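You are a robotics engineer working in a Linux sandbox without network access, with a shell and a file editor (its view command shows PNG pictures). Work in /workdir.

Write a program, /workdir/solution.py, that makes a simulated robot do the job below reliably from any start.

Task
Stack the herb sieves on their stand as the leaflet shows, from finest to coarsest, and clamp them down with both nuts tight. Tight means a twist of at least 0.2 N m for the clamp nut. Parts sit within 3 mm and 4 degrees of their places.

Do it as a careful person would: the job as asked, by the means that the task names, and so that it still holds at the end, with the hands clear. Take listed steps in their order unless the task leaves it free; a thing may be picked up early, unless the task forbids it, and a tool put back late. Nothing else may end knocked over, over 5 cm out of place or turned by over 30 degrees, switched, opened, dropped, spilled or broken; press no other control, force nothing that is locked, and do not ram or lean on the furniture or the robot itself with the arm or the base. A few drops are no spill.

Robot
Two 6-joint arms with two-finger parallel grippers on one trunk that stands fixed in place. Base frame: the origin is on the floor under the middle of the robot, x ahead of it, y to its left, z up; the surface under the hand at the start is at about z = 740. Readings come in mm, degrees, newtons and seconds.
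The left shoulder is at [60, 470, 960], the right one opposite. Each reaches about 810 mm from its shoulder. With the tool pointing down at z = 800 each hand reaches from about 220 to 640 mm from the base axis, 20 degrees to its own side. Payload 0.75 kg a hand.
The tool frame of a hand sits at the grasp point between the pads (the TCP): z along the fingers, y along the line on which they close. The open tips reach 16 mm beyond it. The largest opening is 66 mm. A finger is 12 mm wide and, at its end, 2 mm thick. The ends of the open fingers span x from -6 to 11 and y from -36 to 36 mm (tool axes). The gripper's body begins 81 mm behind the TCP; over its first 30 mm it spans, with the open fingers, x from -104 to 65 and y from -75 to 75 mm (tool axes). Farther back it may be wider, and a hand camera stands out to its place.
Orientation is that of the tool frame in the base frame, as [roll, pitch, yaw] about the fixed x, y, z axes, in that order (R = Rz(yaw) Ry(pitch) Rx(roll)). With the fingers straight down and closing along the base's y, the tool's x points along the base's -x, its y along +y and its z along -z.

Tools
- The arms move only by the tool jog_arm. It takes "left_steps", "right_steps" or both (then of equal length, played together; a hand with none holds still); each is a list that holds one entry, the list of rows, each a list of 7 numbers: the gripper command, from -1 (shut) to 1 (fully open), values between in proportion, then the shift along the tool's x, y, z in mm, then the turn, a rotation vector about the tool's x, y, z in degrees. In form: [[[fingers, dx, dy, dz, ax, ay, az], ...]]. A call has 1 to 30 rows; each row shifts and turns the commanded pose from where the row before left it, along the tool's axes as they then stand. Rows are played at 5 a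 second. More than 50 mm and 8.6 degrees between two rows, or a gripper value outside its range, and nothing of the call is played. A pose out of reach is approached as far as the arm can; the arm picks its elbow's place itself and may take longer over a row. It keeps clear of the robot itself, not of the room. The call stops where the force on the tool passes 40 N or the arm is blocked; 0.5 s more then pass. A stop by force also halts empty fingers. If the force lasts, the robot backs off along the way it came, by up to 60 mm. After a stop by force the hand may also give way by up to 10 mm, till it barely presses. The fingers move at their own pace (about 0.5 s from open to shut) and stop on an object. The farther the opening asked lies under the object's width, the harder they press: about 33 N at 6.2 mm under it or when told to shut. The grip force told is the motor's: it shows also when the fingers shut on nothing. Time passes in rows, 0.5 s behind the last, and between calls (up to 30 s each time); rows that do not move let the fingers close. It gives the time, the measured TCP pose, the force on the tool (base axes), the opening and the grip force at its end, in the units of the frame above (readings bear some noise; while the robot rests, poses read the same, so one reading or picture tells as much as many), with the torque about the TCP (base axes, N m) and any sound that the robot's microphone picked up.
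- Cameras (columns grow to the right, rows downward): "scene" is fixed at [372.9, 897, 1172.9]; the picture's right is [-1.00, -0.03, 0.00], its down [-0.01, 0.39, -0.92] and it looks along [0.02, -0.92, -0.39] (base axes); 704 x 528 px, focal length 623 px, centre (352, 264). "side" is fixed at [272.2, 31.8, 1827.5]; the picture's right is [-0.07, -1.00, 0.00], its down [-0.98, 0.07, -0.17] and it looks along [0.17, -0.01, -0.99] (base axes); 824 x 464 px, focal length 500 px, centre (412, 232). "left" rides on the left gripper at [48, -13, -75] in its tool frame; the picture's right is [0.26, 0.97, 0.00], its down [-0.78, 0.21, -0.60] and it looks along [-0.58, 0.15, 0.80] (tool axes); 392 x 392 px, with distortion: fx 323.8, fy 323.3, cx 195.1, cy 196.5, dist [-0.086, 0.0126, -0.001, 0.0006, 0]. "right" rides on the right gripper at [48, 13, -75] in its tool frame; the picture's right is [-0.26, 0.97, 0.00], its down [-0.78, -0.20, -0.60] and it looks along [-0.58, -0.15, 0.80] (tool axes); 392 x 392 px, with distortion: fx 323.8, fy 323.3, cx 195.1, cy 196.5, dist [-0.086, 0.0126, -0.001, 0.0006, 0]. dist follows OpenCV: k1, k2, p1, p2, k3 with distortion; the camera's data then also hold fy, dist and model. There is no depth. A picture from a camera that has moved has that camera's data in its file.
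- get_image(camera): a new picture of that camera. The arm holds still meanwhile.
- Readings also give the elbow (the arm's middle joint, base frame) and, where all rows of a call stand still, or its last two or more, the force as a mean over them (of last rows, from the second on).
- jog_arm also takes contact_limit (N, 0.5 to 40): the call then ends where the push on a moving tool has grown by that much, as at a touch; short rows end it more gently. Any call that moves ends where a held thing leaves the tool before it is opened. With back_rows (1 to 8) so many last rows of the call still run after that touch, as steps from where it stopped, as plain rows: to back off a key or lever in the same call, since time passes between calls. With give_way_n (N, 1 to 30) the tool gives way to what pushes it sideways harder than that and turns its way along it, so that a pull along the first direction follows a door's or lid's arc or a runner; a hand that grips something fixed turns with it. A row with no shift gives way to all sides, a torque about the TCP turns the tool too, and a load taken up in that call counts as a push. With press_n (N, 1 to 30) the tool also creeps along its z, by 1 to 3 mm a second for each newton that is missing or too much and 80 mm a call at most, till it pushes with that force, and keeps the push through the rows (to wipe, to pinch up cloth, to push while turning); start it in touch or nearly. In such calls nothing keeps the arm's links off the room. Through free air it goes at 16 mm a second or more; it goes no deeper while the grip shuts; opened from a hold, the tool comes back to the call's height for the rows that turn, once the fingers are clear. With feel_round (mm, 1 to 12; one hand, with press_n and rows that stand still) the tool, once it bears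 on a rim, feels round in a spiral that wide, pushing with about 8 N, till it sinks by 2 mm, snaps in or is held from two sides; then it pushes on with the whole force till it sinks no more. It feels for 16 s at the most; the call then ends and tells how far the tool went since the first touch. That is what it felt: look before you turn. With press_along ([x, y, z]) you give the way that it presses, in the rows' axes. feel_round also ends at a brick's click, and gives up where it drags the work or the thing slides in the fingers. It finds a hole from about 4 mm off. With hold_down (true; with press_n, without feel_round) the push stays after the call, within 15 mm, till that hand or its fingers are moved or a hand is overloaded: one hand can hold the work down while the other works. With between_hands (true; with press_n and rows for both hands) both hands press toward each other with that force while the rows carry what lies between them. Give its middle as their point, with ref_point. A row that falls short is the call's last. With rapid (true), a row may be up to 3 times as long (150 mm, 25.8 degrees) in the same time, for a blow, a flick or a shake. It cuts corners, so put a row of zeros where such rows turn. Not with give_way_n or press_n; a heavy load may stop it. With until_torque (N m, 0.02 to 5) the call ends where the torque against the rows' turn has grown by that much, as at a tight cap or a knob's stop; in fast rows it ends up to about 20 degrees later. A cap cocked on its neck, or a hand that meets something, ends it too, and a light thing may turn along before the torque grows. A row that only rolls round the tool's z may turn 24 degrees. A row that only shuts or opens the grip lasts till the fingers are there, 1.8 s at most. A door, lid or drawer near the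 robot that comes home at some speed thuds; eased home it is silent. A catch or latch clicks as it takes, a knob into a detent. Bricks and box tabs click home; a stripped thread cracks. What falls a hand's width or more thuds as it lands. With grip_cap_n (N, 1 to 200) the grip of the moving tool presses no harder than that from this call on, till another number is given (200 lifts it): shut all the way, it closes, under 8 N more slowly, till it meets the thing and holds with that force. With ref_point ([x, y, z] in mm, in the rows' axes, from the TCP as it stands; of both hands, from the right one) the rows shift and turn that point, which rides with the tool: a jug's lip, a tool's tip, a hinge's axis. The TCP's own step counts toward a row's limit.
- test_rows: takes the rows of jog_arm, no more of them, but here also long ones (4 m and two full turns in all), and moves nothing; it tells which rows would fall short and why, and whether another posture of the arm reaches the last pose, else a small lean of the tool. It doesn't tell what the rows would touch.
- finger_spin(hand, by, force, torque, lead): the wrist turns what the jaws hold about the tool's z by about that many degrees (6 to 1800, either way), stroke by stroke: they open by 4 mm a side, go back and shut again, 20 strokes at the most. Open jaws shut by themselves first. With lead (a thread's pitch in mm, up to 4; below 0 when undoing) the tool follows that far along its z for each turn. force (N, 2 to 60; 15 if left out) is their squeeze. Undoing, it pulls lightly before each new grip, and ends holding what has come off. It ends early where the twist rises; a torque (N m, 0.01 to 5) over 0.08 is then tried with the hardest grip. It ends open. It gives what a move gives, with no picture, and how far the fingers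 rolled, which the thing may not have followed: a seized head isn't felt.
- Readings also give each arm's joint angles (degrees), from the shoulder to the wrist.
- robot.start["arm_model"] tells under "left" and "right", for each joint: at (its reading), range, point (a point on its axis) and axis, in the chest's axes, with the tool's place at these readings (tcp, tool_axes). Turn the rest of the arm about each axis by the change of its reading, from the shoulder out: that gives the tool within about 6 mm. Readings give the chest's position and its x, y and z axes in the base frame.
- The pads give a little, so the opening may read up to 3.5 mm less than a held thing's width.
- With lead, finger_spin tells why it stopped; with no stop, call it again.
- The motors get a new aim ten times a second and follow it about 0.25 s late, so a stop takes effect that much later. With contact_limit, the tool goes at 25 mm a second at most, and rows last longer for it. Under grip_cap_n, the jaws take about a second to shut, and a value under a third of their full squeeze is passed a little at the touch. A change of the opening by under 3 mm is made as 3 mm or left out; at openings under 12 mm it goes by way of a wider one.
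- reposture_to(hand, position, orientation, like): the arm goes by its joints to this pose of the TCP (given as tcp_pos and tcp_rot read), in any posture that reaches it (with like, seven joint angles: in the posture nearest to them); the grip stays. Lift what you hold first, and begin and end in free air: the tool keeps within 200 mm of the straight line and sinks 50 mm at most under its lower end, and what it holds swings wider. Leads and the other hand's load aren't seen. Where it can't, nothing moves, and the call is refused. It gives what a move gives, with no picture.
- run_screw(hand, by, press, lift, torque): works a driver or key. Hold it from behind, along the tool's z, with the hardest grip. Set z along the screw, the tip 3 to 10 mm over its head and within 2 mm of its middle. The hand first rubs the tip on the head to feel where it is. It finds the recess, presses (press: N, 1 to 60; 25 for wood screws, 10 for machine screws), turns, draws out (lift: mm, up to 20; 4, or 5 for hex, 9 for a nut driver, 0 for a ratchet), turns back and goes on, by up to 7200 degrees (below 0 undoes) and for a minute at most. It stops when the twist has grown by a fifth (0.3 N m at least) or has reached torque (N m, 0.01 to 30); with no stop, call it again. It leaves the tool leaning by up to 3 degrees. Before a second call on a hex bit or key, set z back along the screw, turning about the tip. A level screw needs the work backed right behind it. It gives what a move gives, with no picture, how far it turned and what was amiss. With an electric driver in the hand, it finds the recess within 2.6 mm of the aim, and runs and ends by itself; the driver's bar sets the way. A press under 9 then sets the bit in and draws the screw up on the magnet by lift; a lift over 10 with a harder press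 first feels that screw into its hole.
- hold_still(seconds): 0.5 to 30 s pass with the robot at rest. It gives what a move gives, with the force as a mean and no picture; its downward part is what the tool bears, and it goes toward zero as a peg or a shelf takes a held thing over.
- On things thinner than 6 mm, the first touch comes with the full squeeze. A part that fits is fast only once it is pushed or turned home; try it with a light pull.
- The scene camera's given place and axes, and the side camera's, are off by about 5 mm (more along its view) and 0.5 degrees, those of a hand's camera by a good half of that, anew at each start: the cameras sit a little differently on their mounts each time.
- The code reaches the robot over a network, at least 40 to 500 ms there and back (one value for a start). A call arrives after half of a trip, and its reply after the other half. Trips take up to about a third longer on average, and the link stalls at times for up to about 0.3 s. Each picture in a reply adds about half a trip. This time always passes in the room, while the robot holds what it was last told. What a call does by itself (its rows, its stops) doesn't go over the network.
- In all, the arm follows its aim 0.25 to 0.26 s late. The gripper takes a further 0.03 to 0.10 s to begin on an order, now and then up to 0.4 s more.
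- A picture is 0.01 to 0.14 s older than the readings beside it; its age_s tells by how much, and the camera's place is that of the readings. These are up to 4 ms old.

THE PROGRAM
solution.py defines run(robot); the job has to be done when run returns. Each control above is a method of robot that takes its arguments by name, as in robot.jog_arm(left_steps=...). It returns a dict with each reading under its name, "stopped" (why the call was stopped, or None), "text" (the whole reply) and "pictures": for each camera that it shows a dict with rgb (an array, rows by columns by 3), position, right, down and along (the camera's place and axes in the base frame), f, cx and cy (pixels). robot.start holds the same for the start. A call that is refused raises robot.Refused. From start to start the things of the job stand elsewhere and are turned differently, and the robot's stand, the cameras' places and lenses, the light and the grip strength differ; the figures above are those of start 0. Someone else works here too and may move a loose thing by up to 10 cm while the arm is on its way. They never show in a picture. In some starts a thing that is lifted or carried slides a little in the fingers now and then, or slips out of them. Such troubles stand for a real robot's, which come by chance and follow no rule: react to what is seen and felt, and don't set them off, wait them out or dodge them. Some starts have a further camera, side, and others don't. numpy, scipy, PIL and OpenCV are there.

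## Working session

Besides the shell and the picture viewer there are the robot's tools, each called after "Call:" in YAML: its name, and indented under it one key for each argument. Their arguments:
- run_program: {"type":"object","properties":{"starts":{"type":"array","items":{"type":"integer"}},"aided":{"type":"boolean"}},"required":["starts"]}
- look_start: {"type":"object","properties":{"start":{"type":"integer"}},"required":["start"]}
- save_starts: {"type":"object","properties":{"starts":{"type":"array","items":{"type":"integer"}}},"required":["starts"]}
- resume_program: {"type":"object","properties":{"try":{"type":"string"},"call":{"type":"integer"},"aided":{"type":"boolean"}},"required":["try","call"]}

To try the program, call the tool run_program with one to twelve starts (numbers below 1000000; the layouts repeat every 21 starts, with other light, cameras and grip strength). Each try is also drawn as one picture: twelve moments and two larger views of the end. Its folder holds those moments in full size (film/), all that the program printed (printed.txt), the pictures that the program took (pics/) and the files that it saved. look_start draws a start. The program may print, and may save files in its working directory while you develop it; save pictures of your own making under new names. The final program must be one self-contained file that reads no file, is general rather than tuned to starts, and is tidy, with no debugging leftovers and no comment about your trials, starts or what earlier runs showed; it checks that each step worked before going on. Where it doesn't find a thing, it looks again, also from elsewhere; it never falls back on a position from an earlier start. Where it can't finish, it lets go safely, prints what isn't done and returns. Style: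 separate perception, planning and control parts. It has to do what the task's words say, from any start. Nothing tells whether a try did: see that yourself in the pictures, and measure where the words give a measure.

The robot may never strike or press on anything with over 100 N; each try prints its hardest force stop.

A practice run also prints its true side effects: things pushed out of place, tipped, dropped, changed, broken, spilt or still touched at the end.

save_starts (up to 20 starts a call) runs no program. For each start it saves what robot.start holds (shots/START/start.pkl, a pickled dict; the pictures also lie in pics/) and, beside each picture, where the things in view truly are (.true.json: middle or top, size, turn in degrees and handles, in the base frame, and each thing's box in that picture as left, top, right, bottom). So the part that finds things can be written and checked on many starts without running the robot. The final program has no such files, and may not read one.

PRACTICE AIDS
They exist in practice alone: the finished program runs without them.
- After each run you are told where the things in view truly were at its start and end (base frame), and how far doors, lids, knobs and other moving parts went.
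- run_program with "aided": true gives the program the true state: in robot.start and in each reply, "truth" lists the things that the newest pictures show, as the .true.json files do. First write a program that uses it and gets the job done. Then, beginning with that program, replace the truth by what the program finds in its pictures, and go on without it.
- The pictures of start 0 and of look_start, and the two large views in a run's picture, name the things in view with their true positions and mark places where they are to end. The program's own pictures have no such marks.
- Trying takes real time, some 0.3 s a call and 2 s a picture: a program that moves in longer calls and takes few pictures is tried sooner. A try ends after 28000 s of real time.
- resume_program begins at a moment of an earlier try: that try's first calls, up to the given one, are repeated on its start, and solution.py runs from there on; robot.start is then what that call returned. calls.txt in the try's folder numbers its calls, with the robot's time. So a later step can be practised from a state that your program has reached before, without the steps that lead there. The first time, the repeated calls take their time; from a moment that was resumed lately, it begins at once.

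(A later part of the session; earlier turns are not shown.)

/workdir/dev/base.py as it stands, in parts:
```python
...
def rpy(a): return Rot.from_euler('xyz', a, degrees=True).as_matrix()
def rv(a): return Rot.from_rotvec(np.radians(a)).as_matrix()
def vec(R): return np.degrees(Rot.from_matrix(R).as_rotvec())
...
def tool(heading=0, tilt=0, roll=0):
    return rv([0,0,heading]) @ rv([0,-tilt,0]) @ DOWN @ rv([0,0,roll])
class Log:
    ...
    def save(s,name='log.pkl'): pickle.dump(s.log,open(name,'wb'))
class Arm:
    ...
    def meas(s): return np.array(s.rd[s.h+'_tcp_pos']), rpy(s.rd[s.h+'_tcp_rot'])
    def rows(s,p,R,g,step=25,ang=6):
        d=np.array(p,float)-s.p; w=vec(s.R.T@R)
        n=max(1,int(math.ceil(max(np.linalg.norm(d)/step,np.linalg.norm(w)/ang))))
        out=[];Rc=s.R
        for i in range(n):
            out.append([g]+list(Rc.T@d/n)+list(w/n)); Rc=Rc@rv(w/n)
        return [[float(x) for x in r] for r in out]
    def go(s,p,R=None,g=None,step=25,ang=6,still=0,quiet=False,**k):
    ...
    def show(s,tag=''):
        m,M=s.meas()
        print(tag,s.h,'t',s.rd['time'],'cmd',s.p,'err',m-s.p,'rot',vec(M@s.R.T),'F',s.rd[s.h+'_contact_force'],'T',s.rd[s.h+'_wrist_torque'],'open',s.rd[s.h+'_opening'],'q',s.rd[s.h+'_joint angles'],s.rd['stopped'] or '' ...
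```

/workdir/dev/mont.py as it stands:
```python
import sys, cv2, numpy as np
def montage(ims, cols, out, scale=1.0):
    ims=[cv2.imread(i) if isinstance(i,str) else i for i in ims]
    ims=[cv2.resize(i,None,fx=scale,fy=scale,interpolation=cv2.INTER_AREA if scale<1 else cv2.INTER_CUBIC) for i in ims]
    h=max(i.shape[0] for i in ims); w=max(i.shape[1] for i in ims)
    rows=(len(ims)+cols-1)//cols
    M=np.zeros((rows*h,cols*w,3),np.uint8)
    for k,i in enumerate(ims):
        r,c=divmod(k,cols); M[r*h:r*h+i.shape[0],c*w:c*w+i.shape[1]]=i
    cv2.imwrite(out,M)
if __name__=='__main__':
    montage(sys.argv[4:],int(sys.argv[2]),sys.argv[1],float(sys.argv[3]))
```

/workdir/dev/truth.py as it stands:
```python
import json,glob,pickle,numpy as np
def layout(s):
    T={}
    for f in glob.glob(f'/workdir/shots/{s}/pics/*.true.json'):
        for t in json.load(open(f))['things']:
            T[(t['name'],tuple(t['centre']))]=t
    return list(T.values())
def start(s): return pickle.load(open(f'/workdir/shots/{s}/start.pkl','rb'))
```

View /workdir/v/a.png

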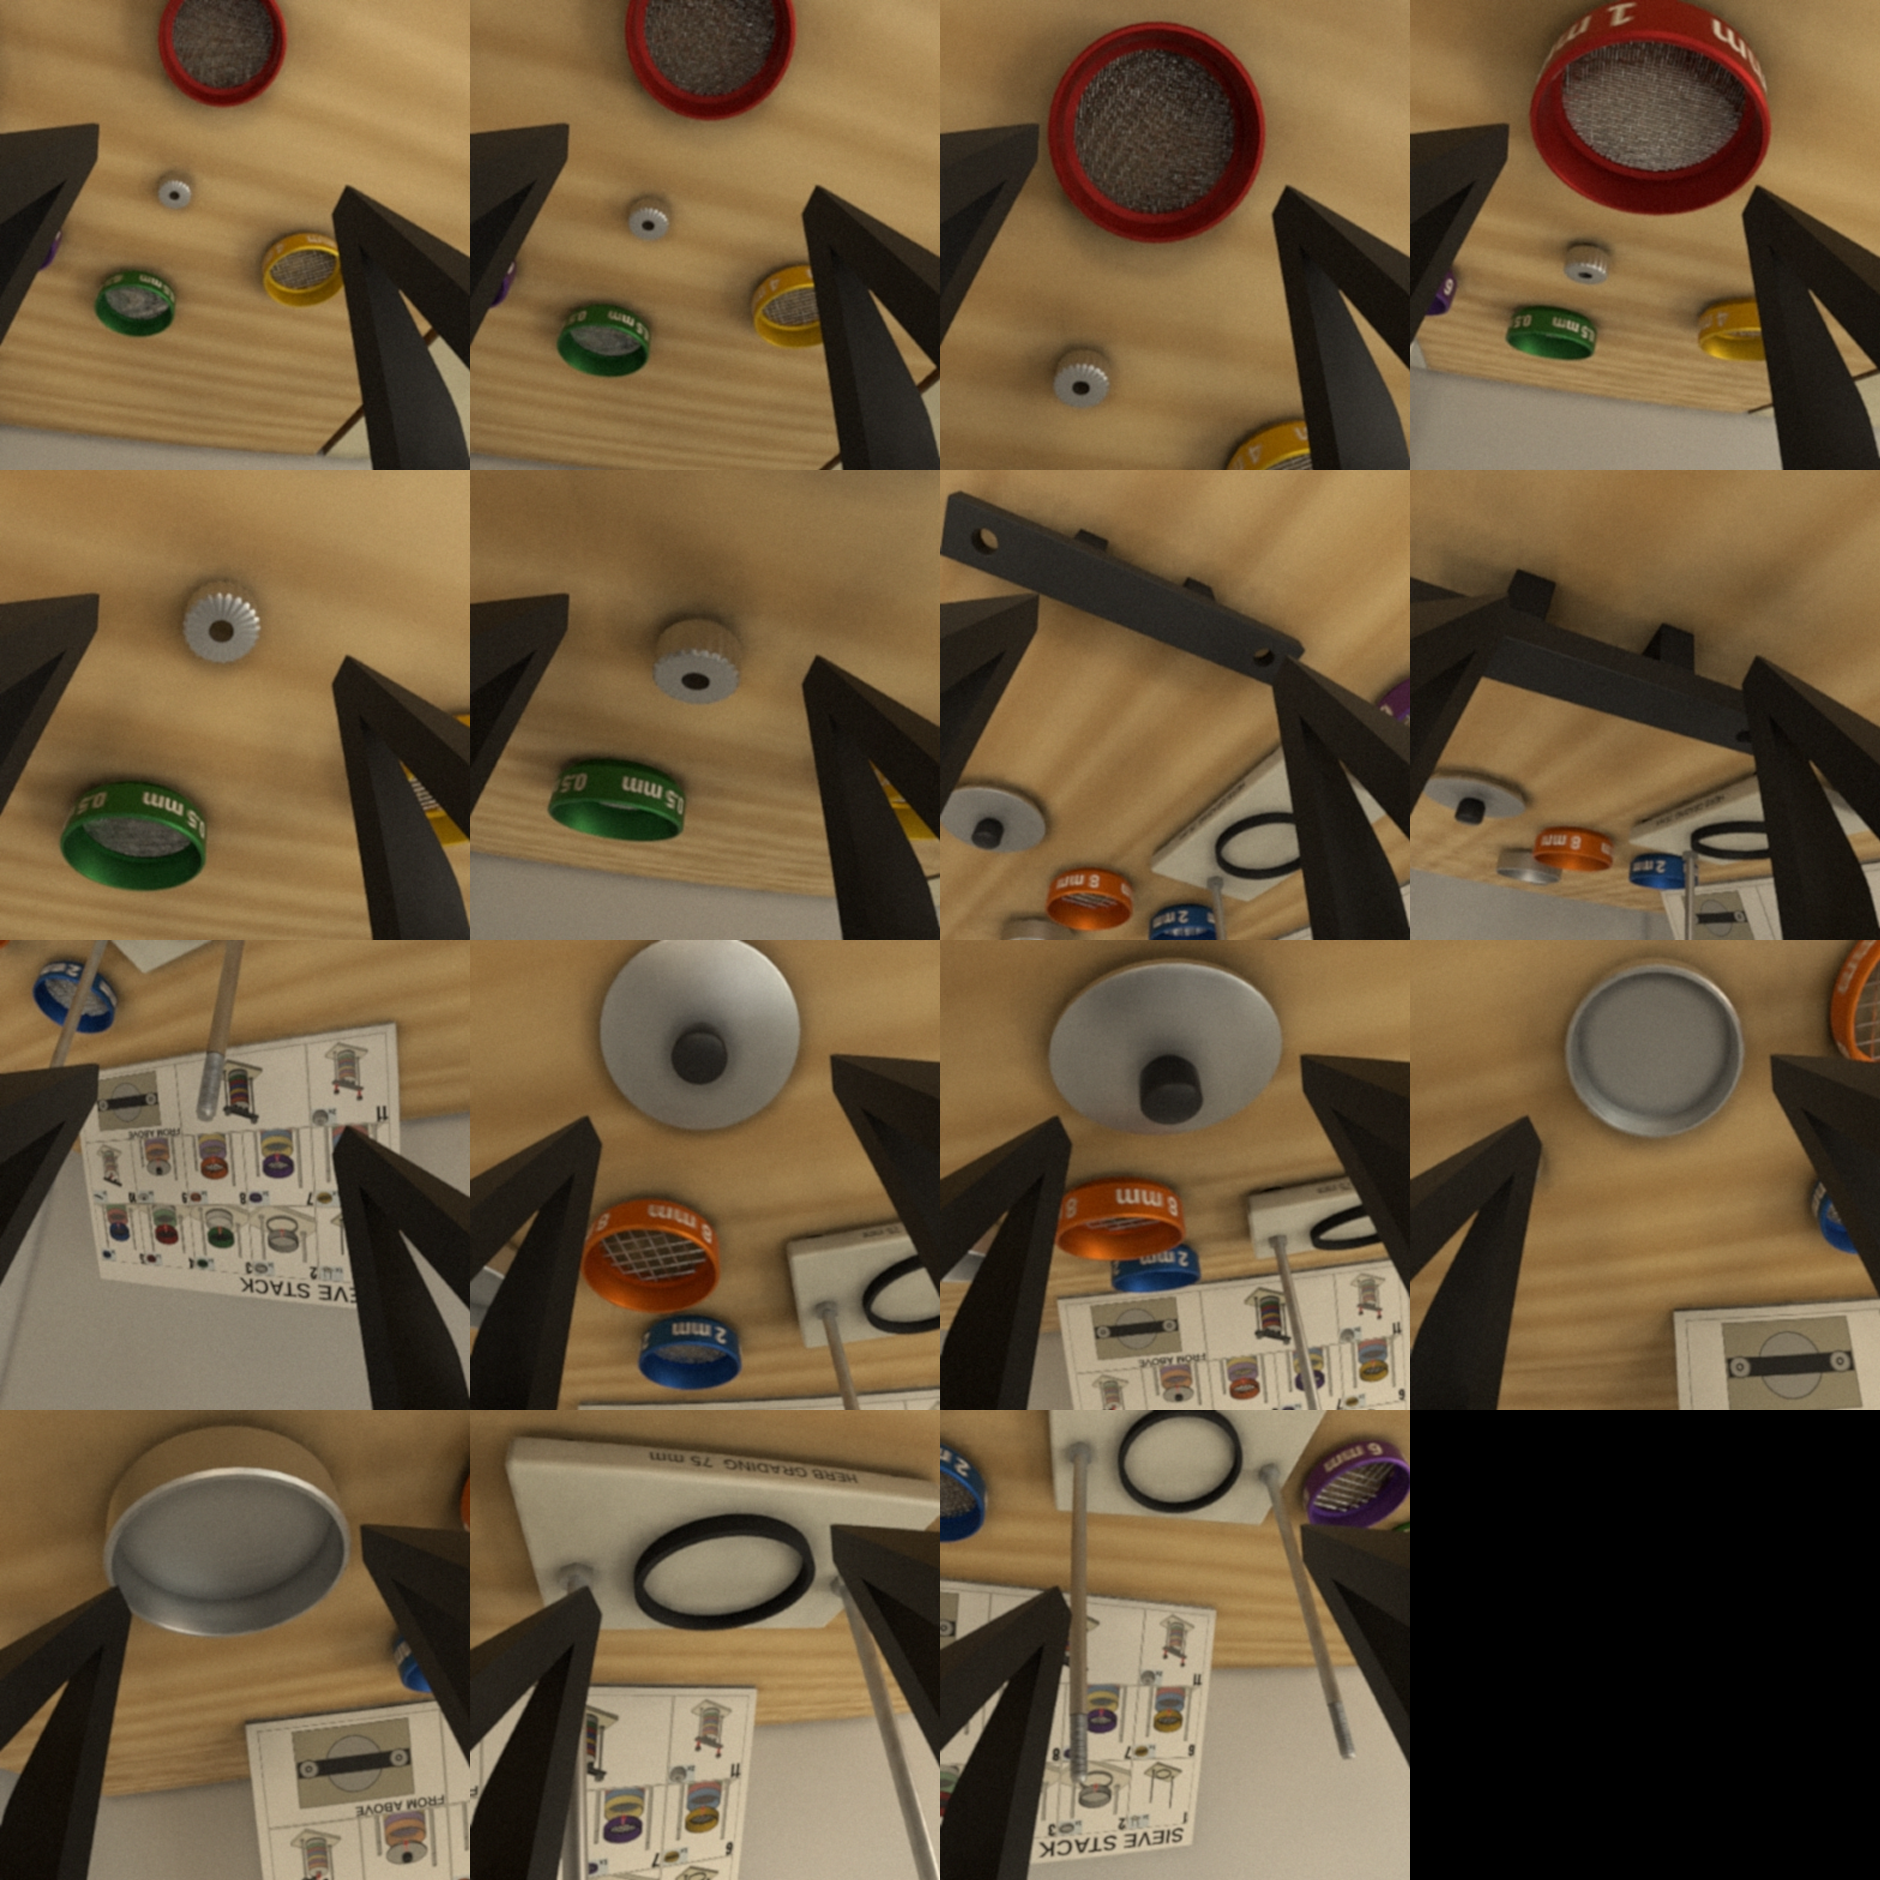

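```bash
cd /workdir; P=runs/004_start0/pics; python3 - <<'EOF'
import cv2,numpy as np
P='runs/004_start0/pics/'
ims=[cv2.imread(P+n+'_scene.png') for n in ('057','072','075')]
ims=[cv2.resize(i[0:340,150:480],None,fx=1.7,fy=1.7,interpolation=cv2.INTER_CUBIC) for i in ims]
cv2.imwrite('v/a.png',(255*(np.hstack(ims)/255)**0.7).astype(np.uint8))
EOF
```

```text
(no output)
```

View /workdir/v/a.png

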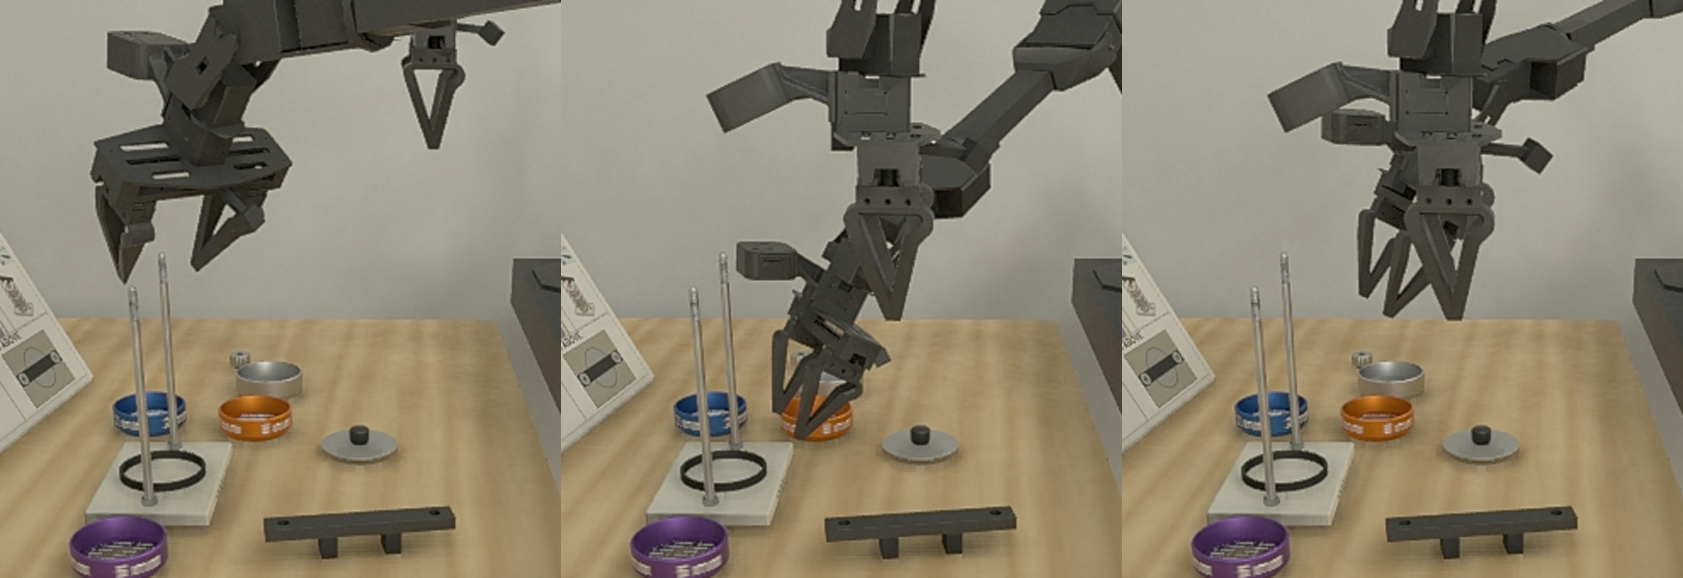

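```bash
cd /workdir; python3 -c "
import cv2,scipy,numpy;print(cv2.__version__,scipy.__version__,numpy.__version__)
import importlib
for m in ('torch','numba','matplotlib','sklearn','mujoco','skimage'):
    print(m, importlib.util.find_spec(m) is not None)"; which gcc g++ cc; cat >> dev/base.py <<'EOF'
# kinematics
SH={'left':np.array([60.,470,960]),'right':np.array([60.,-470,960])}
UP,FORE,HAND,BEND=305.9,300.0,199.7,11.3
def Rx(a): c,s=math.cos(math.radians(a)),math.sin(math.radians(a)); return np.array([[1,0,0],[0,c,-s],[0,s,c]])
def Ry(a): c,s=math.cos(math.radians(a)),math.sin(math.radians(a)); return np.array([[c,0,s],[0,1,0],[-s,0,c]])
def Rz(a): c,s=math.cos(math.radians(a)),math.sin(math.radians(a)); return np.array([[c,-s,0],[s,c,0],[0,0,1]])
TOOLC=np.array([[0,0,1.],[0,1,0],[-1,0,0]])
def q6(q): return np.array([q[0],q[1],q[3],q[4],q[5],q[6]],float)
def fk(h,q):
    s=1 if h=='right' else -1
    A=Rz(s*q[0]); e=SH[h]+A@Ry(q[1]+BEND)@[0,0,UP]
    B=A@Ry(q[1]+q[2]-90); w=e+B[:,0]*FORE
    R=B@Rx(s*q[3])@Ry(q[4])@Rx(s*q[5])@TOOLC
    return w+R[:,2]*HAND,R
def ik(h,p,R,flip=False):
    s=1 if h=='right' else -1
    w=np.array(p)-R[:,2]*HAND-SH[h]; r=math.hypot(w[0],w[1]); d=math.hypot(r,w[2])
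    if d>UP+FORE-.5: return None
    a=math.degrees(math.acos((UP*UP+d*d-FORE*FORE)/(2*UP*d))); b=math.degrees(math.acos((UP*UP+FORE*FORE-d*d)/(2*UP*FORE)))
    phi=math.degrees(math.atan2(w[1],w[0])); q2=90-math.degrees(math.atan2(w[2],r))-a-BEND; q3=180-b+BEND
    M=(Rz(phi)@Ry(q2+q3-90)).T@R@TOOLC.T
    q5=math.degrees(math.acos(np.clip(M[0,0],-1,1))); k=-1 if flip else 1
    r4=math.degrees(math.atan2(k*M[1,0],-k*M[2,0])); r6=math.degrees(math.atan2(k*M[0,1],k*M[0,2]))
    return np.array([s*phi,q2,q3,s*r4,k*q5,s*r6])
CAMP={'left':np.array([48.,-13,-75]),'right':np.array([48.,13,-75])}
def look(h,target,dist,heading,tilt,roll=0):
    R=tool(heading,tilt,roll); al=np.array([-.58,.15 if h=='left' else -.15,.8]); al/=np.linalg.norm(al)
    return np.array(target)-R@(CAMP[h]+al*dist),R
EOF
python3 - <<'EOF'
import sys; sys.path.insert(0,'dev')
from base import *
log=pickle.load(open('runs/004_start0/log.pkl','rb'))
for n,k,o in log[::6]:
    if 'left_tcp_pos' not in o: continue
    for h in('left','right'):
        q=q6(o[h+'_joint angles']); p,R=fk(h,q)
        np.set_printoptions(precision=2)
        print(h,p-o[h+'_tcp_pos'],vec(R.T@rpy(o[h+'_tcp_rot'])),ik(h,o[h+'_tcp_pos'],rpy(o[h+'_tcp_rot']))-q)
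import truth
for s in range(4):
    d=truth.start(s)
    for h in('left','right'):
        c=d['pictures'][h]; R=rpy(d[h+'_tcp_rot']); np.set_printoptions(precision=4)
        print(h,R.T@(c['position']-d[h+'_tcp_pos']),R.T@c['right'],R.T@c['along'],c['f'],c['fy'],c['cx'],c['cy'],c['dist'])
EOF
```

```text
4.12.0 1.16.1 2.3.5
torch False
numba False
matplotlib False
sklearn False
mujoco True
skimage False
left [ 0.17 -0.23  0.27] [0.   0.04 0.  ] [-0.02 -0.04  0.11  0.03 -0.05 -0.02]
right [-0.01 -0.13 -0.12] [-0.06 -0.08  0.01] [ 0.02 -0.05  0.04 -0.03 -0.09  0.03]
left [-0.03  0.38 -0.27] [ 0.08 -0.09 -0.05] [ 0.04 -0.06  0.03  0.03 -0.09  0.07]
right [-0.13  0.14 -0.24] [ 0.07 -0.04  0.12] [ 0.01  0.02 -0.07 -0.07  0.08  0.12]
left [-0.24 -0.24 -0.42] [ 0.03 -0.1  -0.05] [-0.03 -0.09  0.04 -0.04 -0.05  0.05]
right [-0.13  0.24 -0.14] [ 0.07 -0.04  0.12] [-0.    0.   -0.03 -0.07  0.06  0.12]
left [ 0.29 -0.44  0.25] [-0.08  0.    0.01] [ 0.   -0.02  0.09 -0.08 -0.03  0.04]
right [ 0.45 -0.22 -0.14] [-0.03 -0.04  0.02] [ 0.07 -0.06  0.05 -0.01 -0.04  0.09]
left [ 0.61 -0.18 -0.1 ] [ 0.01 -0.09  0.01] [ 0.05 -0.14  0.2  -0.05 -0.13  0.07]
right [ 0.35 -0.12 -0.14] [-0.03 -0.04  0.02] [ 0.05 -0.06  0.06 -0.01 -0.05  0.07]
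left [ 0.53 -0.68  0.36] [-0.1  -0.   -0.09] [ 0.01 -0.05  0.17 -0.11 -0.06  0.16]
right [ 0.35 -0.12 -0.14] [-0.03 -0.04  0.02] [ 0.05 -0.06  0.06 -0.01 -0.05  0.07]
left [ 0.5  -0.    0.07] [ 0.05 -0.03 -0.04] [ 0.02 -0.06  0.12  0.06 -0.07  0.04]
right [0.15 0.08 0.26] [-0.03 -0.04  0.02] [ 0.01 -0.07  0.15 -0.01 -0.13  0.03]
left [ 0.14 -0.27 -0.28] [-0.05 -0.12 -0.08] [ 0.03 -0.1   0.1  -0.11 -0.06  0.12]
right [-0.15  0.29 -0.69] [ 0.03 -0.06  0.03] [-0.02 -0.1   0.07 -0.06 -0.01  0.06]
left [ 47.8281 -13.0604 -74.0683] [0.257  0.9665 0.0012] [-0.5776  0.1526  0.802 ] 323.8 323.3 195.1 196.5 [-0.086   0.0126 -0.001   0.0006  0.    ]
right [ 48.6815  12.4039 -74.2891] [-0.255   0.9669  0.002 ] [-0.5774 -0.1539  0.8018] 323.8 323.3 195.1 196.5 [-0.086   0.0126 -0.001   0.0006  0.    ]
left [ 48.2784 -13.1083 -74.6718] [ 0.2576  0.9662 -0.0008] [-0.5767  0.1544  0.8022] 323.8 323.3 195.1 196.5 [-0.086   0.0126 -0.001   0.0006  0.    ]
right [ 48.4326  12.9184 -74.3125] [-0.255   0.9669 -0.0004] [-0.5775 -0.152   0.8022] 323.8 323.3 195.1 196.5 [-0.086   0.0126 -0.001   0.0006  0.    ]
left [ 48.4229 -12.4923 -74.5976] [0.2559 0.9667 0.0012] [-0.5766  0.1516  0.8028] 323.8 323.3 195.1 196.5 [-0.086   0.0126 -0.001   0.0006  0.    ]
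right [ 47.9094  12.9068 -74.5899] [-0.2563  0.9666  0.0023] [-0.5762 -0.1548  0.8024] 323.8 323.3 195.1 196.5 [-0.086   0.0126 -0.001   0.0006  0.    ]
left [ 48.2586 -12.6331 -74.5118] [ 0.2553  0.9669 -0.0003] [-0.577   0.1526  0.8024] 323.8 323.3 195.1 196.5 [-0.086   0.0126 -0.001   0.0006  0.    ]
right [ 47.9109  12.8054 -74.6884] [-0.2563  0.9666  0.0002] [-0.5761 -0.153   0.803 ] 323.8 323.3 195.1 196.5 [-0.086   0.0126 -0.001   0.0006  0.    ]which: no gcc in (/usr/local/sbin:/usr/local/bin:/usr/sbin:/usr/bin:/sbin:/bin)
which: no g++ in (/usr/local/sbin:/usr/local/bin:/usr/sbin:/usr/bin:/sbin:/bin)
which: no cc in (/usr/local/sbin:/usr/local/bin:/usr/sbin:/usr/bin:/sbin:/bin)
```

```bash
cd /workdir; cat >> dev/base.py <<'EOF'
def jmove(s,p,R,g=None,step=40,ang=7,flip=False):
    """joint-space path"""
    s.g=s.g if g is None else g
    qm=q6(s.rd[s.h+'_joint angles'])
    q0=ik(s.h,s.p,s.R,qm[4]<0); q1=ik(s.h,p,R,flip)
    assert q1 is not None, 'unreachable'
    P=[fk(s.h,q0+(q1-q0)*t) for t in np.linspace(0,1,21)]
    m=max(max(np.linalg.norm(b[0]-a[0])/step,np.linalg.norm(vec(a[1].T@b[1]))/ang) for a,b in zip(P,P[1:]))
    n=max(1,int(math.ceil(20*m))); rows=[]
    for t in np.linspace(0,1,n+1)[1:]:
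        a,A=fk(s.h,q0+(q1-q0)*t)
        rows.append([float(x) for x in [s.g,*(s.R.T@(a-s.p)),*vec(s.R.T@A)]]); s.p,s.R=a,A
    for i in range(0,n,30):
        s.rd=s.r.jog_arm(**{s.h+'_steps':[rows[i:i+30]]})
        if s.rd['stopped']: break
    s.show('J')
Arm.jmove=jmove
def settle(s,p,R=None,n=3,tol=1.0,**k):
    R=s.R if R is None else R
    s.go(p,R,quiet=True,**k)
    for i in range(n):
        m,M=s.meas()
        if np.linalg.norm(m-p)<tol: break
        s.go(s.p+(p-m),(R@M.T)@s.R,quiet=True)
    s.show('S'); print('     left over',s.meas()[0]-p)
Arm.settle=settle
def things(o,name): return [t for t in o['truth'] if t['name']==name]
def tell(o,name): print('   truth',[(t['centre'],t['yaw'],t['tilt'],t['foot_top_z']) for t in things(o,name)])
EOF
cat > dev/e2.py <<'EOF'
def run(robot):
    r=Log(robot); L=Arm(r,'left'); R=Arm(r,'right')
    t0=time.time()
    try:
        L.jmove([387,304,850],tool(0,0),g=0)
        L.settle(np.array([387,304,790.])); r.get_image(camera='left')
        L.settle(np.array([387,304,766.])); r.get_image(camera='left')
        o=L.go(L.p,g=-1,still=3); r.get_image(camera='left'); print(o['text'])
        o=L.go(L.p+[0,0,120]); o=r.get_image(camera='left'); tell(o,'red sieve')
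        L.jmove([450,60,1000],tool(0,0))
        o=r.get_image(camera='left'); tell(o,'red sieve')
        c=np.array(things(o,'red sieve')[0]['centre'])
        R.jmove([380,-200,1000],tool(60,40))
        for tilt in (40,55,70):
            R.jmove(*look('right',c+[0,-20,0],150,80,tilt)); o=r.get_image(camera='right'); tell(o,'red sieve')
        R.jmove([380,-200,1000],tool(60,40))
        L.jmove([387,304,850],tool(0,0))
        L.go([387,304,762],step=10); L.go(L.p,g=0,still=3); L.go([387,304,850]); tell(L.rd,'red sieve')
        # nut
        L.jmove([506,255,850],tool(0,0),g=.5)
        L.settle(np.array([506,255,785.])); r.get_image(camera='left')
        L.settle(np.array([506,255,761.])); r.get_image(camera='left')
        o=L.go(L.p,g=-1,still=3); r.get_image(camera='left')
        o=L.go(L.p+[0,0,120]);L.jmove([450,30,1000],tool(0,0))
        o=r.get_image(camera='left'); tell(o,'clamp nut')
        c=np.array([450,30,985])
        for tilt in (55,70):
            R.jmove(*look('right',c,130,40,tilt)); o=r.get_image(camera='right'); tell(o,'clamp nut')
        R.jmove([380,-200,1000],tool(60,40))
        L.jmove([506,255,850],tool(0,0))
        L.go([506,255,758],step=10); L.go(L.p,g=.5,still=3); L.go([506,255,850]); tell(L.rd,'clamp nut')
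        L.jmove([400,255,1000],tool(0,0))
        # lid
        R.jmove([386,-121,850],tool(0,0),g=.5)
        R.settle(np.array([386,-121,790.])); r.get_image(camera='right')
        R.settle(np.array([386,-121,769.])); r.get_image(camera='right')
        o=R.go(R.p,g=-1,still=3); r.get_image(camera='right')
        o=R.go(R.p+[0,0,120]);R.jmove([450,-30,1000],tool(0,0))
        o=r.get_image(camera='right'); tell(o,'sieve lid')
        c=np.array([450,-30,980])
        for tilt in (55,70):
            L.jmove(*look('left',c,150,-60,tilt)); o=r.get_image(camera='left')
        L.jmove([400,255,1000],tool(0,0))
        R.jmove([386,-121,850],tool(0,0))
        R.go([386,-121,767],step=10); R.go(R.p,g=.5,still=3); R.go([386,-121,850]); tell(R.rd,'sieve lid')
        # push the stand's plate
        R.jmove([480,-60,830],tool(20,25),g=-1)
        R.settle(np.array([480,-60,762.])); r.get_image(camera='right')
        for i in range(4):
            o=R.go(R.p+[12,0,0],step=3,contact_limit=30); o=r.get_image(camera='right'); tell(o,'sieve stand')
            if R.rd['stopped']: print(R.rd['text']); break
        R.go(R.p+[-40,0,30])
        print(time.time()-t0)
    finally:
        r.save()
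EOF
cat dev/base.py dev/e2.py > solution.py
```

```text
(no output)
```

Call:
run_program:
  starts: [0]
  aided: true

```text
start 0: the program crashed; ended at 13 s after 15 calls; force stops 0; side effects: sieve red is still touched; picture: runs/005_start0/film.png
truly, at the start (base frame, mm): catch pan middle [496.0, -302.0, 753.0], turned 66.0 degrees; green sieve middle [645.0, 239.0, 753.0], turned 104.0 degrees; red sieve middle [387.0, 265.0, 753.0], turned 95.0 degrees; blue sieve middle [617.0, -189.0, 753.0], turned -161.0 degrees; yellow sieve middle [562.0, 388.0, 753.0], turned -147.0 degrees; purple sieve middle [579.0, 124.0, 753.0], turned -97.0 degrees; orange sieve middle [500.0, -180.0, 753.0], turned -90.0 degrees; sieve lid middle [386.0, -121.0, 753.0], turned 40.0 degrees; clamp bar middle [383.0, 93.0, 755.0], turned -170.0 degrees; clamp nut middle [506.0, 255.0, 749.0], turned -75.0 degrees; clamp nut middle [542.0, -394.0, 749.0], turned -166.0 degrees; sieve stand middle [570.0, -20.0, 847.0], turned -90.0 degrees
truly, at the end (base frame, mm): catch pan middle [496.0, -302.0, 753.0], turned 66.0 degrees; green sieve middle [645.0, 239.0, 753.0], turned 104.0 degrees; red sieve middle [380.0, 271.0, 864.0], turned 91.0 degrees; blue sieve middle [617.0, -189.0, 753.0], turned -161.0 degrees; yellow sieve middle [562.0, 388.0, 753.0], turned -147.0 degrees; purple sieve middle [579.0, 124.0, 753.0], turned -97.0 degrees; orange sieve middle [500.0, -180.0, 753.0], turned -90.0 degrees; sieve lid middle [386.0, -121.0, 753.0], turned 40.0 degrees; clamp bar middle [383.0, 93.0, 755.0], turned -170.0 degrees; clamp nut middle [506.0, 255.0, 749.0], turned -75.0 degrees; clamp nut middle [542.0, -394.0, 749.0], turned -166.0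 degrees; sieve stand middle [570.0, -20.0, 847.0], turned -90.0 degrees
J left t 2.1 cmd [387. 304. 850.] err [-1.6 -1.2 -3.3] rot [-0.1  0.9  0.2] F [10.5, -5.4, -3.8] T [0.14, 0.16, -0.07] open 33.0 q [26.9, 14.9, 0.0, 113.9, 0.6, 51.9, 26.7]  []
S left t 6.0 cmd [385.5 308.4 785.8] err [ 0.9 -4.   3.2] rot [-0.8 -0.5 -0.1] F [-2.2, 0.4, 1.9] T [-0.16, -0.23, 0.02] open 33.0 q [27.0, 22.3, 0.0, 116.6, -0.2, 41.1, 27.2]  []
     left over [-0.6  0.4 -1. ]
S left t 9.5 cmd [386.6 308.3 765.1] err [ 1.5 -4.8  0. ] rot [-0.6 -0.  -0.3] F [4.4, -3.2, -3.3] T [-0.18, -0.26, 0.05] open 33.0 q [27.3, 26.5, 0.0, 115.7, -1.1, 38.6, 28.2]  []
     left over [ 1.1 -0.5 -0.9]
 left t 11.3 cmd [386.6 308.3 765.1] err [ 0.6 -4.2 -0.5] rot [-0.6 -0.  -0.1] F [6.8, -4.2, -0.6] T [-0.05, 0.27, -0.04] open 2.8 q [27.3, 26.5, 0.0, 115.9, -1.1, 38.5, 28.4]  []
time: 11.3
left_tcp_pos: [387.2, 304.1, 764.6]
left_tcp_rot: [179.0, -0.4, -179.8]
left_contact_force: [6.8, -4.2, -0.6]
left_mean force: [6.83, -3.8, -0.7]
left_wrist_torque: [-0.05, 0.27, -0.04]
left_opening: 2.8
left_gripper_force: 32.5
left_joint angles: [27.3, 26.5, 0.0, 115.9, -1.1, 38.5, 28.4]
left_elbow: [226.0, 383.9, 1202.0]
right_tcp_pos: [322.7, -141.9, 1062.2]
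right_tcp_rot: [-179.5, -0.7, -179.7]
right_contact_force: [0.6, 0.6, 0.8]
right_mean force: [0.21, 0.78, 0.74]
right_wrist_torque: [-0.09, 0.0, 0.02]
right_opening: 65.9
right_gripper_force: 0.0
right_joint angles: [51.2, 12.6, 0.0, 73.2, 0.3, 95.0, 50.8]
right_elbow: [137.9, -373.9, 1240.0]
left joints allow a turn about the tool's z of: [200.0, -140.0]
chest position: [0.0, -0.0, 959.9]
chest axes: [[1.0, 0.0, 0.0], [0.0, 1.0, 0.0], [0.0, 0.0, 1.0]]
 left t 13.2 cmd [386.6 308.3 885.1] err [-4.1 -0.4 -7.8] rot [ 0.2  1.1 -0. ] F [0.6, -0.1, -6.9] T [0.02, -0.24, -0.04] open 2.7 q [27.2, 11.5, 0.0, 112.0, -1.0, 58.7, 27.9]  []
   truth [([380.0, 271.0, 864.0], 91.0, 3, [848.0, 879.0])]
Traceback (most recent call last):
  File "solution.py", line 107, in run
    L.jmove([450,60,1000],tool(0,0))
    ~~~~~~~^^^^^^^^^^^^^^^^^^^^^^^^^
  File "solution.py", line 75, in jmove
    assert q1 is not None, 'unreachable'
           ^^^^^^^^^^^^^^
AssertionError: unreachable
```

```bash
cd /workdir; d=$(ls -d runs/* | tail -1); cut -c1-210 $d/printed.txt | grep -v -e ^right_ -e ^left_ -e ^chest; ls $d/pics/*.png | xargs -n1 basename | tr '\n' ' '
```

```text
J left t 2.1 cmd [387. 304. 850.] err [-1.6 -1.2 -3.3] rot [-0.1  0.9  0.2] F [10.5, -5.4, -3.8] T [0.14, 0.16, -0.07] open 33.0 q [26.9, 14.9, 0.0, 113.9, 0.6, 51.9, 26.7]  []
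S left t 6.0 cmd [385.5 308.4 785.8] err [ 0.9 -4.   3.2] rot [-0.8 -0.5 -0.1] F [-2.2, 0.4, 1.9] T [-0.16, -0.23, 0.02] open 33.0 q [27.0, 22.3, 0.0, 116.6, -0.2, 41.1, 27.2]  []
     left over [-0.6  0.4 -1. ]
S left t 9.5 cmd [386.6 308.3 765.1] err [ 1.5 -4.8  0. ] rot [-0.6 -0.  -0.3] F [4.4, -3.2, -3.3] T [-0.18, -0.26, 0.05] open 33.0 q [27.3, 26.5, 0.0, 115.7, -1.1, 38.6, 28.2]  []
     left over [ 1.1 -0.5 -0.9]
 left t 11.3 cmd [386.6 308.3 765.1] err [ 0.6 -4.2 -0.5] rot [-0.6 -0.  -0.1] F [6.8, -4.2, -0.6] T [-0.05, 0.27, -0.04] open 2.8 q [27.3, 26.5, 0.0, 115.9, -1.1, 38.5, 28.4]  []
time: 11.3
left joints allow a turn about the tool's z of: [200.0, -140.0]
 left t 13.2 cmd [386.6 308.3 885.1] err [-4.1 -0.4 -7.8] rot [ 0.2  1.1 -0. ] F [0.6, -0.1, -6.9] T [0.02, -0.24, -0.04] open 2.7 q [27.2, 11.5, 0.0, 112.0, -1.0, 58.7, 27.9]  []
   truth [([380.0, 271.0, 864.0], 91.0, 3, [848.0, 879.0])]
Traceback (most recent call last):
  File "solution.py", line 107, in run
    L.jmove([450,60,1000],tool(0,0))
    ~~~~~~~^^^^^^^^^^^^^^^^^^^^^^^^^
  File "solution.py", line 75, in jmove
    assert q1 is not None, 'unreachable'
           ^^^^^^^^^^^^^^
AssertionError: unreachable
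000_left.png 000_right.png 000_scene.png 000_side.png 007_left.png 012_left.png 015_left.png 017_left.png 
```

```bash
cd /workdir; cat > dev/mock.py <<'EOF'
import sys,runpy,copy,io,contextlib,os; sys.path.insert(0,'/workdir/dev')
from base import *
import truth
class Refused(Exception): pass
class Mock:
    Refused=Refused
    def __init__(s,n):
        s.start=truth.start(n); s.start['truth']=truth.layout(n); s.o=dict(s.start)
        s.P={h:(np.array(s.o[h+'_tcp_pos']),rpy(s.o[h+'_tcp_rot'])) for h in('left','right')}
    def jog_arm(s,**k):
        for h in('left','right'):
            if h+'_steps' in k:
                p,R=s.P[h]; rows=k[h+'_steps'][0]; assert len(rows)<=30
                for r in rows:
                    assert np.linalg.norm(r[1:4])<=50 and (np.linalg.norm(r[4:])<=8.6 or (r[4]==r[5]==0 and abs(r[6])<=24)) and abs(r[0])<=1,r
                    p=p+R@r[1:4]; R=R@rv(r[4:]); q=ik(h,p,R,s.o[h+'_joint angles'][5]<0)
                    if q is None: print('OUT OF REACH',h,p,file=sys.stderr)
                    else: s.o[h+'_joint angles']=[q[0],q[1],0,*q[2:]]
                s.P[h]=(p,R); s.o[h+'_tcp_pos']=list(p); s.o[h+'_tcp_rot']=list(Rot.from_matrix(R).as_euler('xyz',degrees=True))
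        return dict(s.o)
    def __getattr__(s,n): return lambda **k: dict(s.o)
if __name__=='__main__':
    os.chdir('/tmp')
    with contextlib.redirect_stdout(io.StringIO()):
        runpy.run_path('/workdir/solution.py')['run'](Mock(int(sys.argv[1])))
    print('dry run ok')
EOF
sed -i 's/L.jmove(\[450,60,1000\]/L.jmove([400,90,950]/; s/L.jmove(\[450,30,1000\]/L.jmove([400,90,950]/; s/c=np.array(\[450,30,985\])/c=np.array([400,90,935])/; s/R.jmove(\[450,-30,1000\]/R.jmove([400,-90,950]/; s/c=np.array(\[450,-30,980\])/c=np.array([400,-90,930])/; s/c=np.array(things(o,.red sieve.)\[0\]\[.centre.\])/c=np.array([400,50,935])/' dev/e2.py; cat dev/base.py dev/e2.py > solution.py; python3 dev/mock.py 0
```

```text
dry run ok
```

Call:
run_program:
  starts: [0]
  aided: true

```text
start 0: the program ran to its end; ended at 115 s after 90 calls; force stops 0; side effects: none; picture: runs/006_start0/film.png
truly, at the start (base frame, mm): catch pan middle [496.0, -302.0, 753.0], turned 66.0 degrees; green sieve middle [645.0, 239.0, 753.0], turned 104.0 degrees; red sieve middle [387.0, 265.0, 753.0], turned 95.0 degrees; blue sieve middle [617.0, -189.0, 753.0], turned -161.0 degrees; yellow sieve middle [562.0, 388.0, 753.0], turned -147.0 degrees; purple sieve middle [579.0, 124.0, 753.0], turned -97.0 degrees; orange sieve middle [500.0, -180.0, 753.0], turned -90.0 degrees; sieve lid middle [386.0, -121.0, 753.0], turned 40.0 degrees; clamp bar middle [383.0, 93.0, 755.0], turned -170.0 degrees; clamp nut middle [506.0, 255.0, 749.0], turned -75.0 degrees; clamp nut middle [542.0, -394.0, 749.0], turned -166.0 degrees; sieve stand middle [570.0, -20.0, 847.0], turned -90.0 degrees
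truly, at the end (base frame, mm): catch pan middle [496.0, -302.0, 753.0], turned 66.0 degrees; green sieve middle [645.0, 239.0, 753.0], turned 104.0 degrees; red sieve middle [386.0, 261.0, 753.0], turned 91.0 degrees; blue sieve middle [617.0, -189.0, 753.0], turned -161.0 degrees; yellow sieve middle [562.0, 388.0, 753.0], turned -147.0 degrees; purple sieve middle [579.0, 124.0, 753.0], turned -97.0 degrees; orange sieve middle [500.0, -180.0, 753.0], turned -90.0 degrees; sieve lid middle [386.0, -116.0, 753.0], turned 36.0 degrees; clamp bar middle [383.0, 93.0, 755.0], turned -170.0 degrees; clamp nut middle [509.0, 252.0, 749.0], turned -74.0 degrees; clamp nut middle [542.0, -394.0, 749.0], turned -166.0 degrees; sieve stand middle [570.0, -20.0, 847.0], turned -90.0 degrees; leaflet middle [846.0, -147.0, 873.0], turned -99.0 degrees
.9 cmd [ 400.  255. 1000.] err [-0.9  0.9 -8.8] rot [ 0.2  1.1 -0.4] F [-0.1, -0.3, -6.6] T [-0.23, -0.2, 0.02] open 49.4 q [32.0, 9.8, 0.0, 90.7, 0.5, 80.6, 31.5]  []
J right t 97.2 cmd [ 386. -121.  850.] err [1.3 2.  0.7] rot [-0.1 -0.   0. ] F [5.2, 5.4, 0.3] T [-0.19, 0.08, -0.02] open 19.6 q [47.0, 32.3, 0.0, 83.6, 0.0, 64.2, 46.9]  []
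 right t 99.6 cmd [ 386. -121.  767.] err [2.  2.8 6.5] rot [ 0.3 -0.3  0.1] F [-0.4, -0.8, 5.0] T [-0.32, 0.12, 0.01] open 19.6 q [47.0, 39.9, 0.0, 86.6, 0.0, 53.0, 46.9]  []
 right t 102.1 cmd [ 386. -121.  767.] err [2.  2.8 6.4] rot [ 0.4 -0.4  0.1] F [2.1, 1.4, 0.6] T [-0.2, 0.21, 0.0] open 49.6 q [47.0, 39.9, 0.0, 86.6, 0.0, 53.0, 46.9]  []
 right t 103.5 cmd [ 386. -121.  850.] err [ -3.1  -2.8 -11.5] rot [-0.9  0.8  0.1] F [0.4, 0.9, -7.0] T [0.19, -0.2, -0.02] open 49.6 q [47.0, 33.0, 0.0, 85.1, 0.0, 63.2, 46.9]  []
   truth [([386.0, -116.0, 753.0], 36.0, 0, [740.0, 767.0])]
J right t 105.2 cmd [480. -60. 830.] err [-1.6 -2.6  2. ] rot [-0.   0.4 -0.5] F [-9.8, -9.0, 2.2] T [-0.15, 0.23, -0.12] open 0.0 q [48.1, 40.9, 0.0, 75.7, -16.9, 42.8, 39.0]  []
S right t 107.3 cmd [477.6 -61.8 755.2] err [2.7 1.4 6. ] rot [ 0.4 -0.2 -0.3] F [-1.6, -2.5, 2.8] T [0.21, -0.18, 0.15] open 0.0 q [48.1, 48.7, 0.0, 76.0, -20.5, 34.8, 43.1]  []
     left over [ 0.3 -0.4 -0.8]
 right t 108.9 cmd [489.6 -61.8 755.2] err [-4.1  3.3  3.4] rot [0.  0.2 0.2] F [-10.2, -10.9, 3.9] T [0.18, -0.17, 0.13] open 0.0 q [47.8, 50.0, 0.0, 73.7, -19.2, 36.0, 41.0]  []
   truth [([570.0, -20.0, 847.0], -90.0, 0, [740.0, 954.0])]
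 right t 110.6 cmd [501.6 -61.8 755.2] err [-4.7  4.4  3.3] rot [0.1 0.2 0.4] F [-11.6, -9.6, 4.6] T [0.21, -0.12, 0.13] open 0.0 q [46.9, 51.5, 0.0, 70.6, -17.9, 37.2, 38.7]  []
   truth [([570.0, -20.0, 847.0], -90.0, 0, [740.0, 954.0])]
 right t 112.2 cmd [513.6 -61.8 755.2] err [-5.6  6.2  3.4] rot [0.1 0.2 0.4] F [-13.8, -10.7, 5.4] T [0.17, -0.17, 0.1] open 0.0 q [46.2, 53.2, 0.0, 67.1, -16.7, 38.7, 36.7]  []
   truth [([570.0, -20.0, 847.0], -90.0, 0, [740.0, 954.0])]
 right t 113.9 cmd [525.6 -61.8 755.2] err [-16.8  12.2   3.1] rot [-0.7  1.1  1.5] F [-27.2, -20.2, 15.0] T [0.01, 0.09, 0.08] open 0.0 q [46.3, 54.7, 0.0, 63.8, -15.2, 41.4, 34.2]  []
   truth [([570.0, -20.0, 847.0], -90.0, 0, [740.0, 954.0])]
 right t 115.1 cmd [485.6 -61.8 785.2] err [ -1.1  -0.7 -11.4] rot [-1.   1.1 -0.1] F [11.0, 13.0, -5.6] T [-0.17, 0.19, -0.14] open 0.0 q [47.6, 48.3, 0.0, 73.5, -17.9, 39.2, 39.5]  []
121.98537731170654
```

```bash
cd /workdir; d=$(ls -d runs/* | tail -1); tail -22 $d/printed.txt | cut -c1-210 | grep -v -e ^right_ -e ^left_ -e ^chest; ls $d/pics/*.png | xargs -n1 basename | tr '\n' ' '
```

```text
   truth [([400.0, -91.0, 933.0], 39.0, 1, [919.0, 947.0])]
J left t 83.6 cmd [362.1 -43.4 923.9] err [ 0.7 -0.8  5.6] rot [-0.1 -0.1 -0. ] F [1.5, -1.1, 4.1] T [0.23, 0.19, -0.05] open 49.4 q [59.3, 25.0, 0.0, 97.9, 16.5, 2.0, -17.0]  []
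J left t 86.5 cmd [363.9 -46.5 908.7] err [ 2.2 -2.1  6.3] rot [-0.8  0.6 -0.7] F [2.2, -1.9, 4.1] T [0.22, 0.13, -0.02] open 49.4 q [58.7, 29.5, 0.0, 104.8, 174.6, 24.8, -174.9]  []
J left t 95.9 cmd [ 400.  255. 1000.] err [-0.9  0.9 -8.8] rot [ 0.2  1.1 -0.4] F [-0.1, -0.3, -6.6] T [-0.23, -0.2, 0.02] open 49.4 q [32.0, 9.8, 0.0, 90.7, 0.5, 80.6, 31.5]  []
J right t 97.2 cmd [ 386. -121.  850.] err [1.3 2.  0.7] rot [-0.1 -0.   0. ] F [5.2, 5.4, 0.3] T [-0.19, 0.08, -0.02] open 19.6 q [47.0, 32.3, 0.0, 83.6, 0.0, 64.2, 46.9]  []
 right t 99.6 cmd [ 386. -121.  767.] err [2.  2.8 6.5] rot [ 0.3 -0.3  0.1] F [-0.4, -0.8, 5.0] T [-0.32, 0.12, 0.01] open 19.6 q [47.0, 39.9, 0.0, 86.6, 0.0, 53.0, 46.9]  []
 right t 102.1 cmd [ 386. -121.  767.] err [2.  2.8 6.4] rot [ 0.4 -0.4  0.1] F [2.1, 1.4, 0.6] T [-0.2, 0.21, 0.0] open 49.6 q [47.0, 39.9, 0.0, 86.6, 0.0, 53.0, 46.9]  []
 right t 103.5 cmd [ 386. -121.  850.] err [ -3.1  -2.8 -11.5] rot [-0.9  0.8  0.1] F [0.4, 0.9, -7.0] T [0.19, -0.2, -0.02] open 49.6 q [47.0, 33.0, 0.0, 85.1, 0.0, 63.2, 46.9]  []
   truth [([386.0, -116.0, 753.0], 36.0, 0, [740.0, 767.0])]
J right t 105.2 cmd [480. -60. 830.] err [-1.6 -2.6  2. ] rot [-0.   0.4 -0.5] F [-9.8, -9.0, 2.2] T [-0.15, 0.23, -0.12] open 0.0 q [48.1, 40.9, 0.0, 75.7, -16.9, 42.8, 39.0]  []
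S right t 107.3 cmd [477.6 -61.8 755.2] err [2.7 1.4 6. ] rot [ 0.4 -0.2 -0.3] F [-1.6, -2.5, 2.8] T [0.21, -0.18, 0.15] open 0.0 q [48.1, 48.7, 0.0, 76.0, -20.5, 34.8, 43.1]  []
     left over [ 0.3 -0.4 -0.8]
 right t 108.9 cmd [489.6 -61.8 755.2] err [-4.1  3.3  3.4] rot [0.  0.2 0.2] F [-10.2, -10.9, 3.9] T [0.18, -0.17, 0.13] open 0.0 q [47.8, 50.0, 0.0, 73.7, -19.2, 36.0, 41.0]  []
   truth [([570.0, -20.0, 847.0], -90.0, 0, [740.0, 954.0])]
 right t 110.6 cmd [501.6 -61.8 755.2] err [-4.7  4.4  3.3] rot [0.1 0.2 0.4] F [-11.6, -9.6, 4.6] T [0.21, -0.12, 0.13] open 0.0 q [46.9, 51.5, 0.0, 70.6, -17.9, 37.2, 38.7]  []
   truth [([570.0, -20.0, 847.0], -90.0, 0, [740.0, 954.0])]
 right t 112.2 cmd [513.6 -61.8 755.2] err [-5.6  6.2  3.4] rot [0.1 0.2 0.4] F [-13.8, -10.7, 5.4] T [0.17, -0.17, 0.1] open 0.0 q [46.2, 53.2, 0.0, 67.1, -16.7, 38.7, 36.7]  []
   truth [([570.0, -20.0, 847.0], -90.0, 0, [740.0, 954.0])]
 right t 113.9 cmd [525.6 -61.8 755.2] err [-16.8  12.2   3.1] rot [-0.7  1.1  1.5] F [-27.2, -20.2, 15.0] T [0.01, 0.09, 0.08] open 0.0 q [46.3, 54.7, 0.0, 63.8, -15.2, 41.4, 34.2]  []
   truth [([570.0, -20.0, 847.0], -90.0, 0, [740.0, 954.0])]
 right t 115.1 cmd [485.6 -61.8 785.2] err [ -1.1  -0.7 -11.4] rot [-1.   1.1 -0.1] F [11.0, 13.0, -5.6] T [-0.17, 0.19, -0.14] open 0.0 q [47.6, 48.3, 0.0, 73.5, -17.9, 39.2, 39.5]  []
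121.98537731170654
000_left.png 000_right.png 000_scene.png 000_side.png 006_left.png 011_left.png 014_left.png 016_left.png 018_left.png 022_right.png 024_right.png 026_right.png 040_left.png 045_left.png 048_left.png 051_left.png 054_right.png 056_right.png 070_right.png 073_right.png 076_right.png 079_right.png 082_left.png 084_left.png 097_right.png 099_right.png 101_right.png 104_right.png 106_right.png 
```

```bash
cd /workdir; P=runs/006_start0/pics; python3 dev/mont.py v/a.png 4 1.0 $P/{011,014,018}_left.png $P/{022,024,026}_right.png $P/{048,051}_left.png $P/{054,056,079}_right.png $P/082_left.png; grep truth runs/006_start0/printed.txt | head -12
```

```text
   truth [([380.0, 268.0, 861.0], 92.0, 3, [846.0, 877.0])]
   truth [([396.0, 50.0, 937.0], 93.0, 1, [923.0, 951.0])]
   truth [([397.0, 50.0, 937.0], 93.0, 1, [923.0, 952.0])]
   truth [([397.0, 50.0, 937.0], 93.0, 1, [923.0, 952.0])]
   truth [([397.0, 50.0, 937.0], 93.0, 1, [923.0, 952.0])]
   truth [([386.0, 261.0, 753.0], 91.0, 0, [740.0, 766.0])]
   truth [([398.0, 88.0, 932.0], -74.0, 1, [923.0, 942.0]), ([542.0, -394.0, 749.0], -166.0, 0, [740.0, 758.0])]
   truth [([399.0, 88.0, 933.0], -74.0, 1, [924.0, 943.0]), ([542.0, -394.0, 749.0], -166.0, 0, [740.0, 758.0])]
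   truth [([399.0, 88.0, 934.0], -74.0, 1, [925.0, 943.0]), ([542.0, -394.0, 749.0], -166.0, 0, [740.0, 758.0])]
   truth [([509.0, 252.0, 749.0], -74.0, 0, [740.0, 758.0]), ([542.0, -394.0, 749.0], -166.0, 0, [740.0, 758.0])]
   truth [([400.0, -91.0, 933.0], 39.0, 1, [919.0, 947.0])]
   truth [([386.0, -116.0, 753.0], 36.0, 0, [740.0, 767.0])]
```

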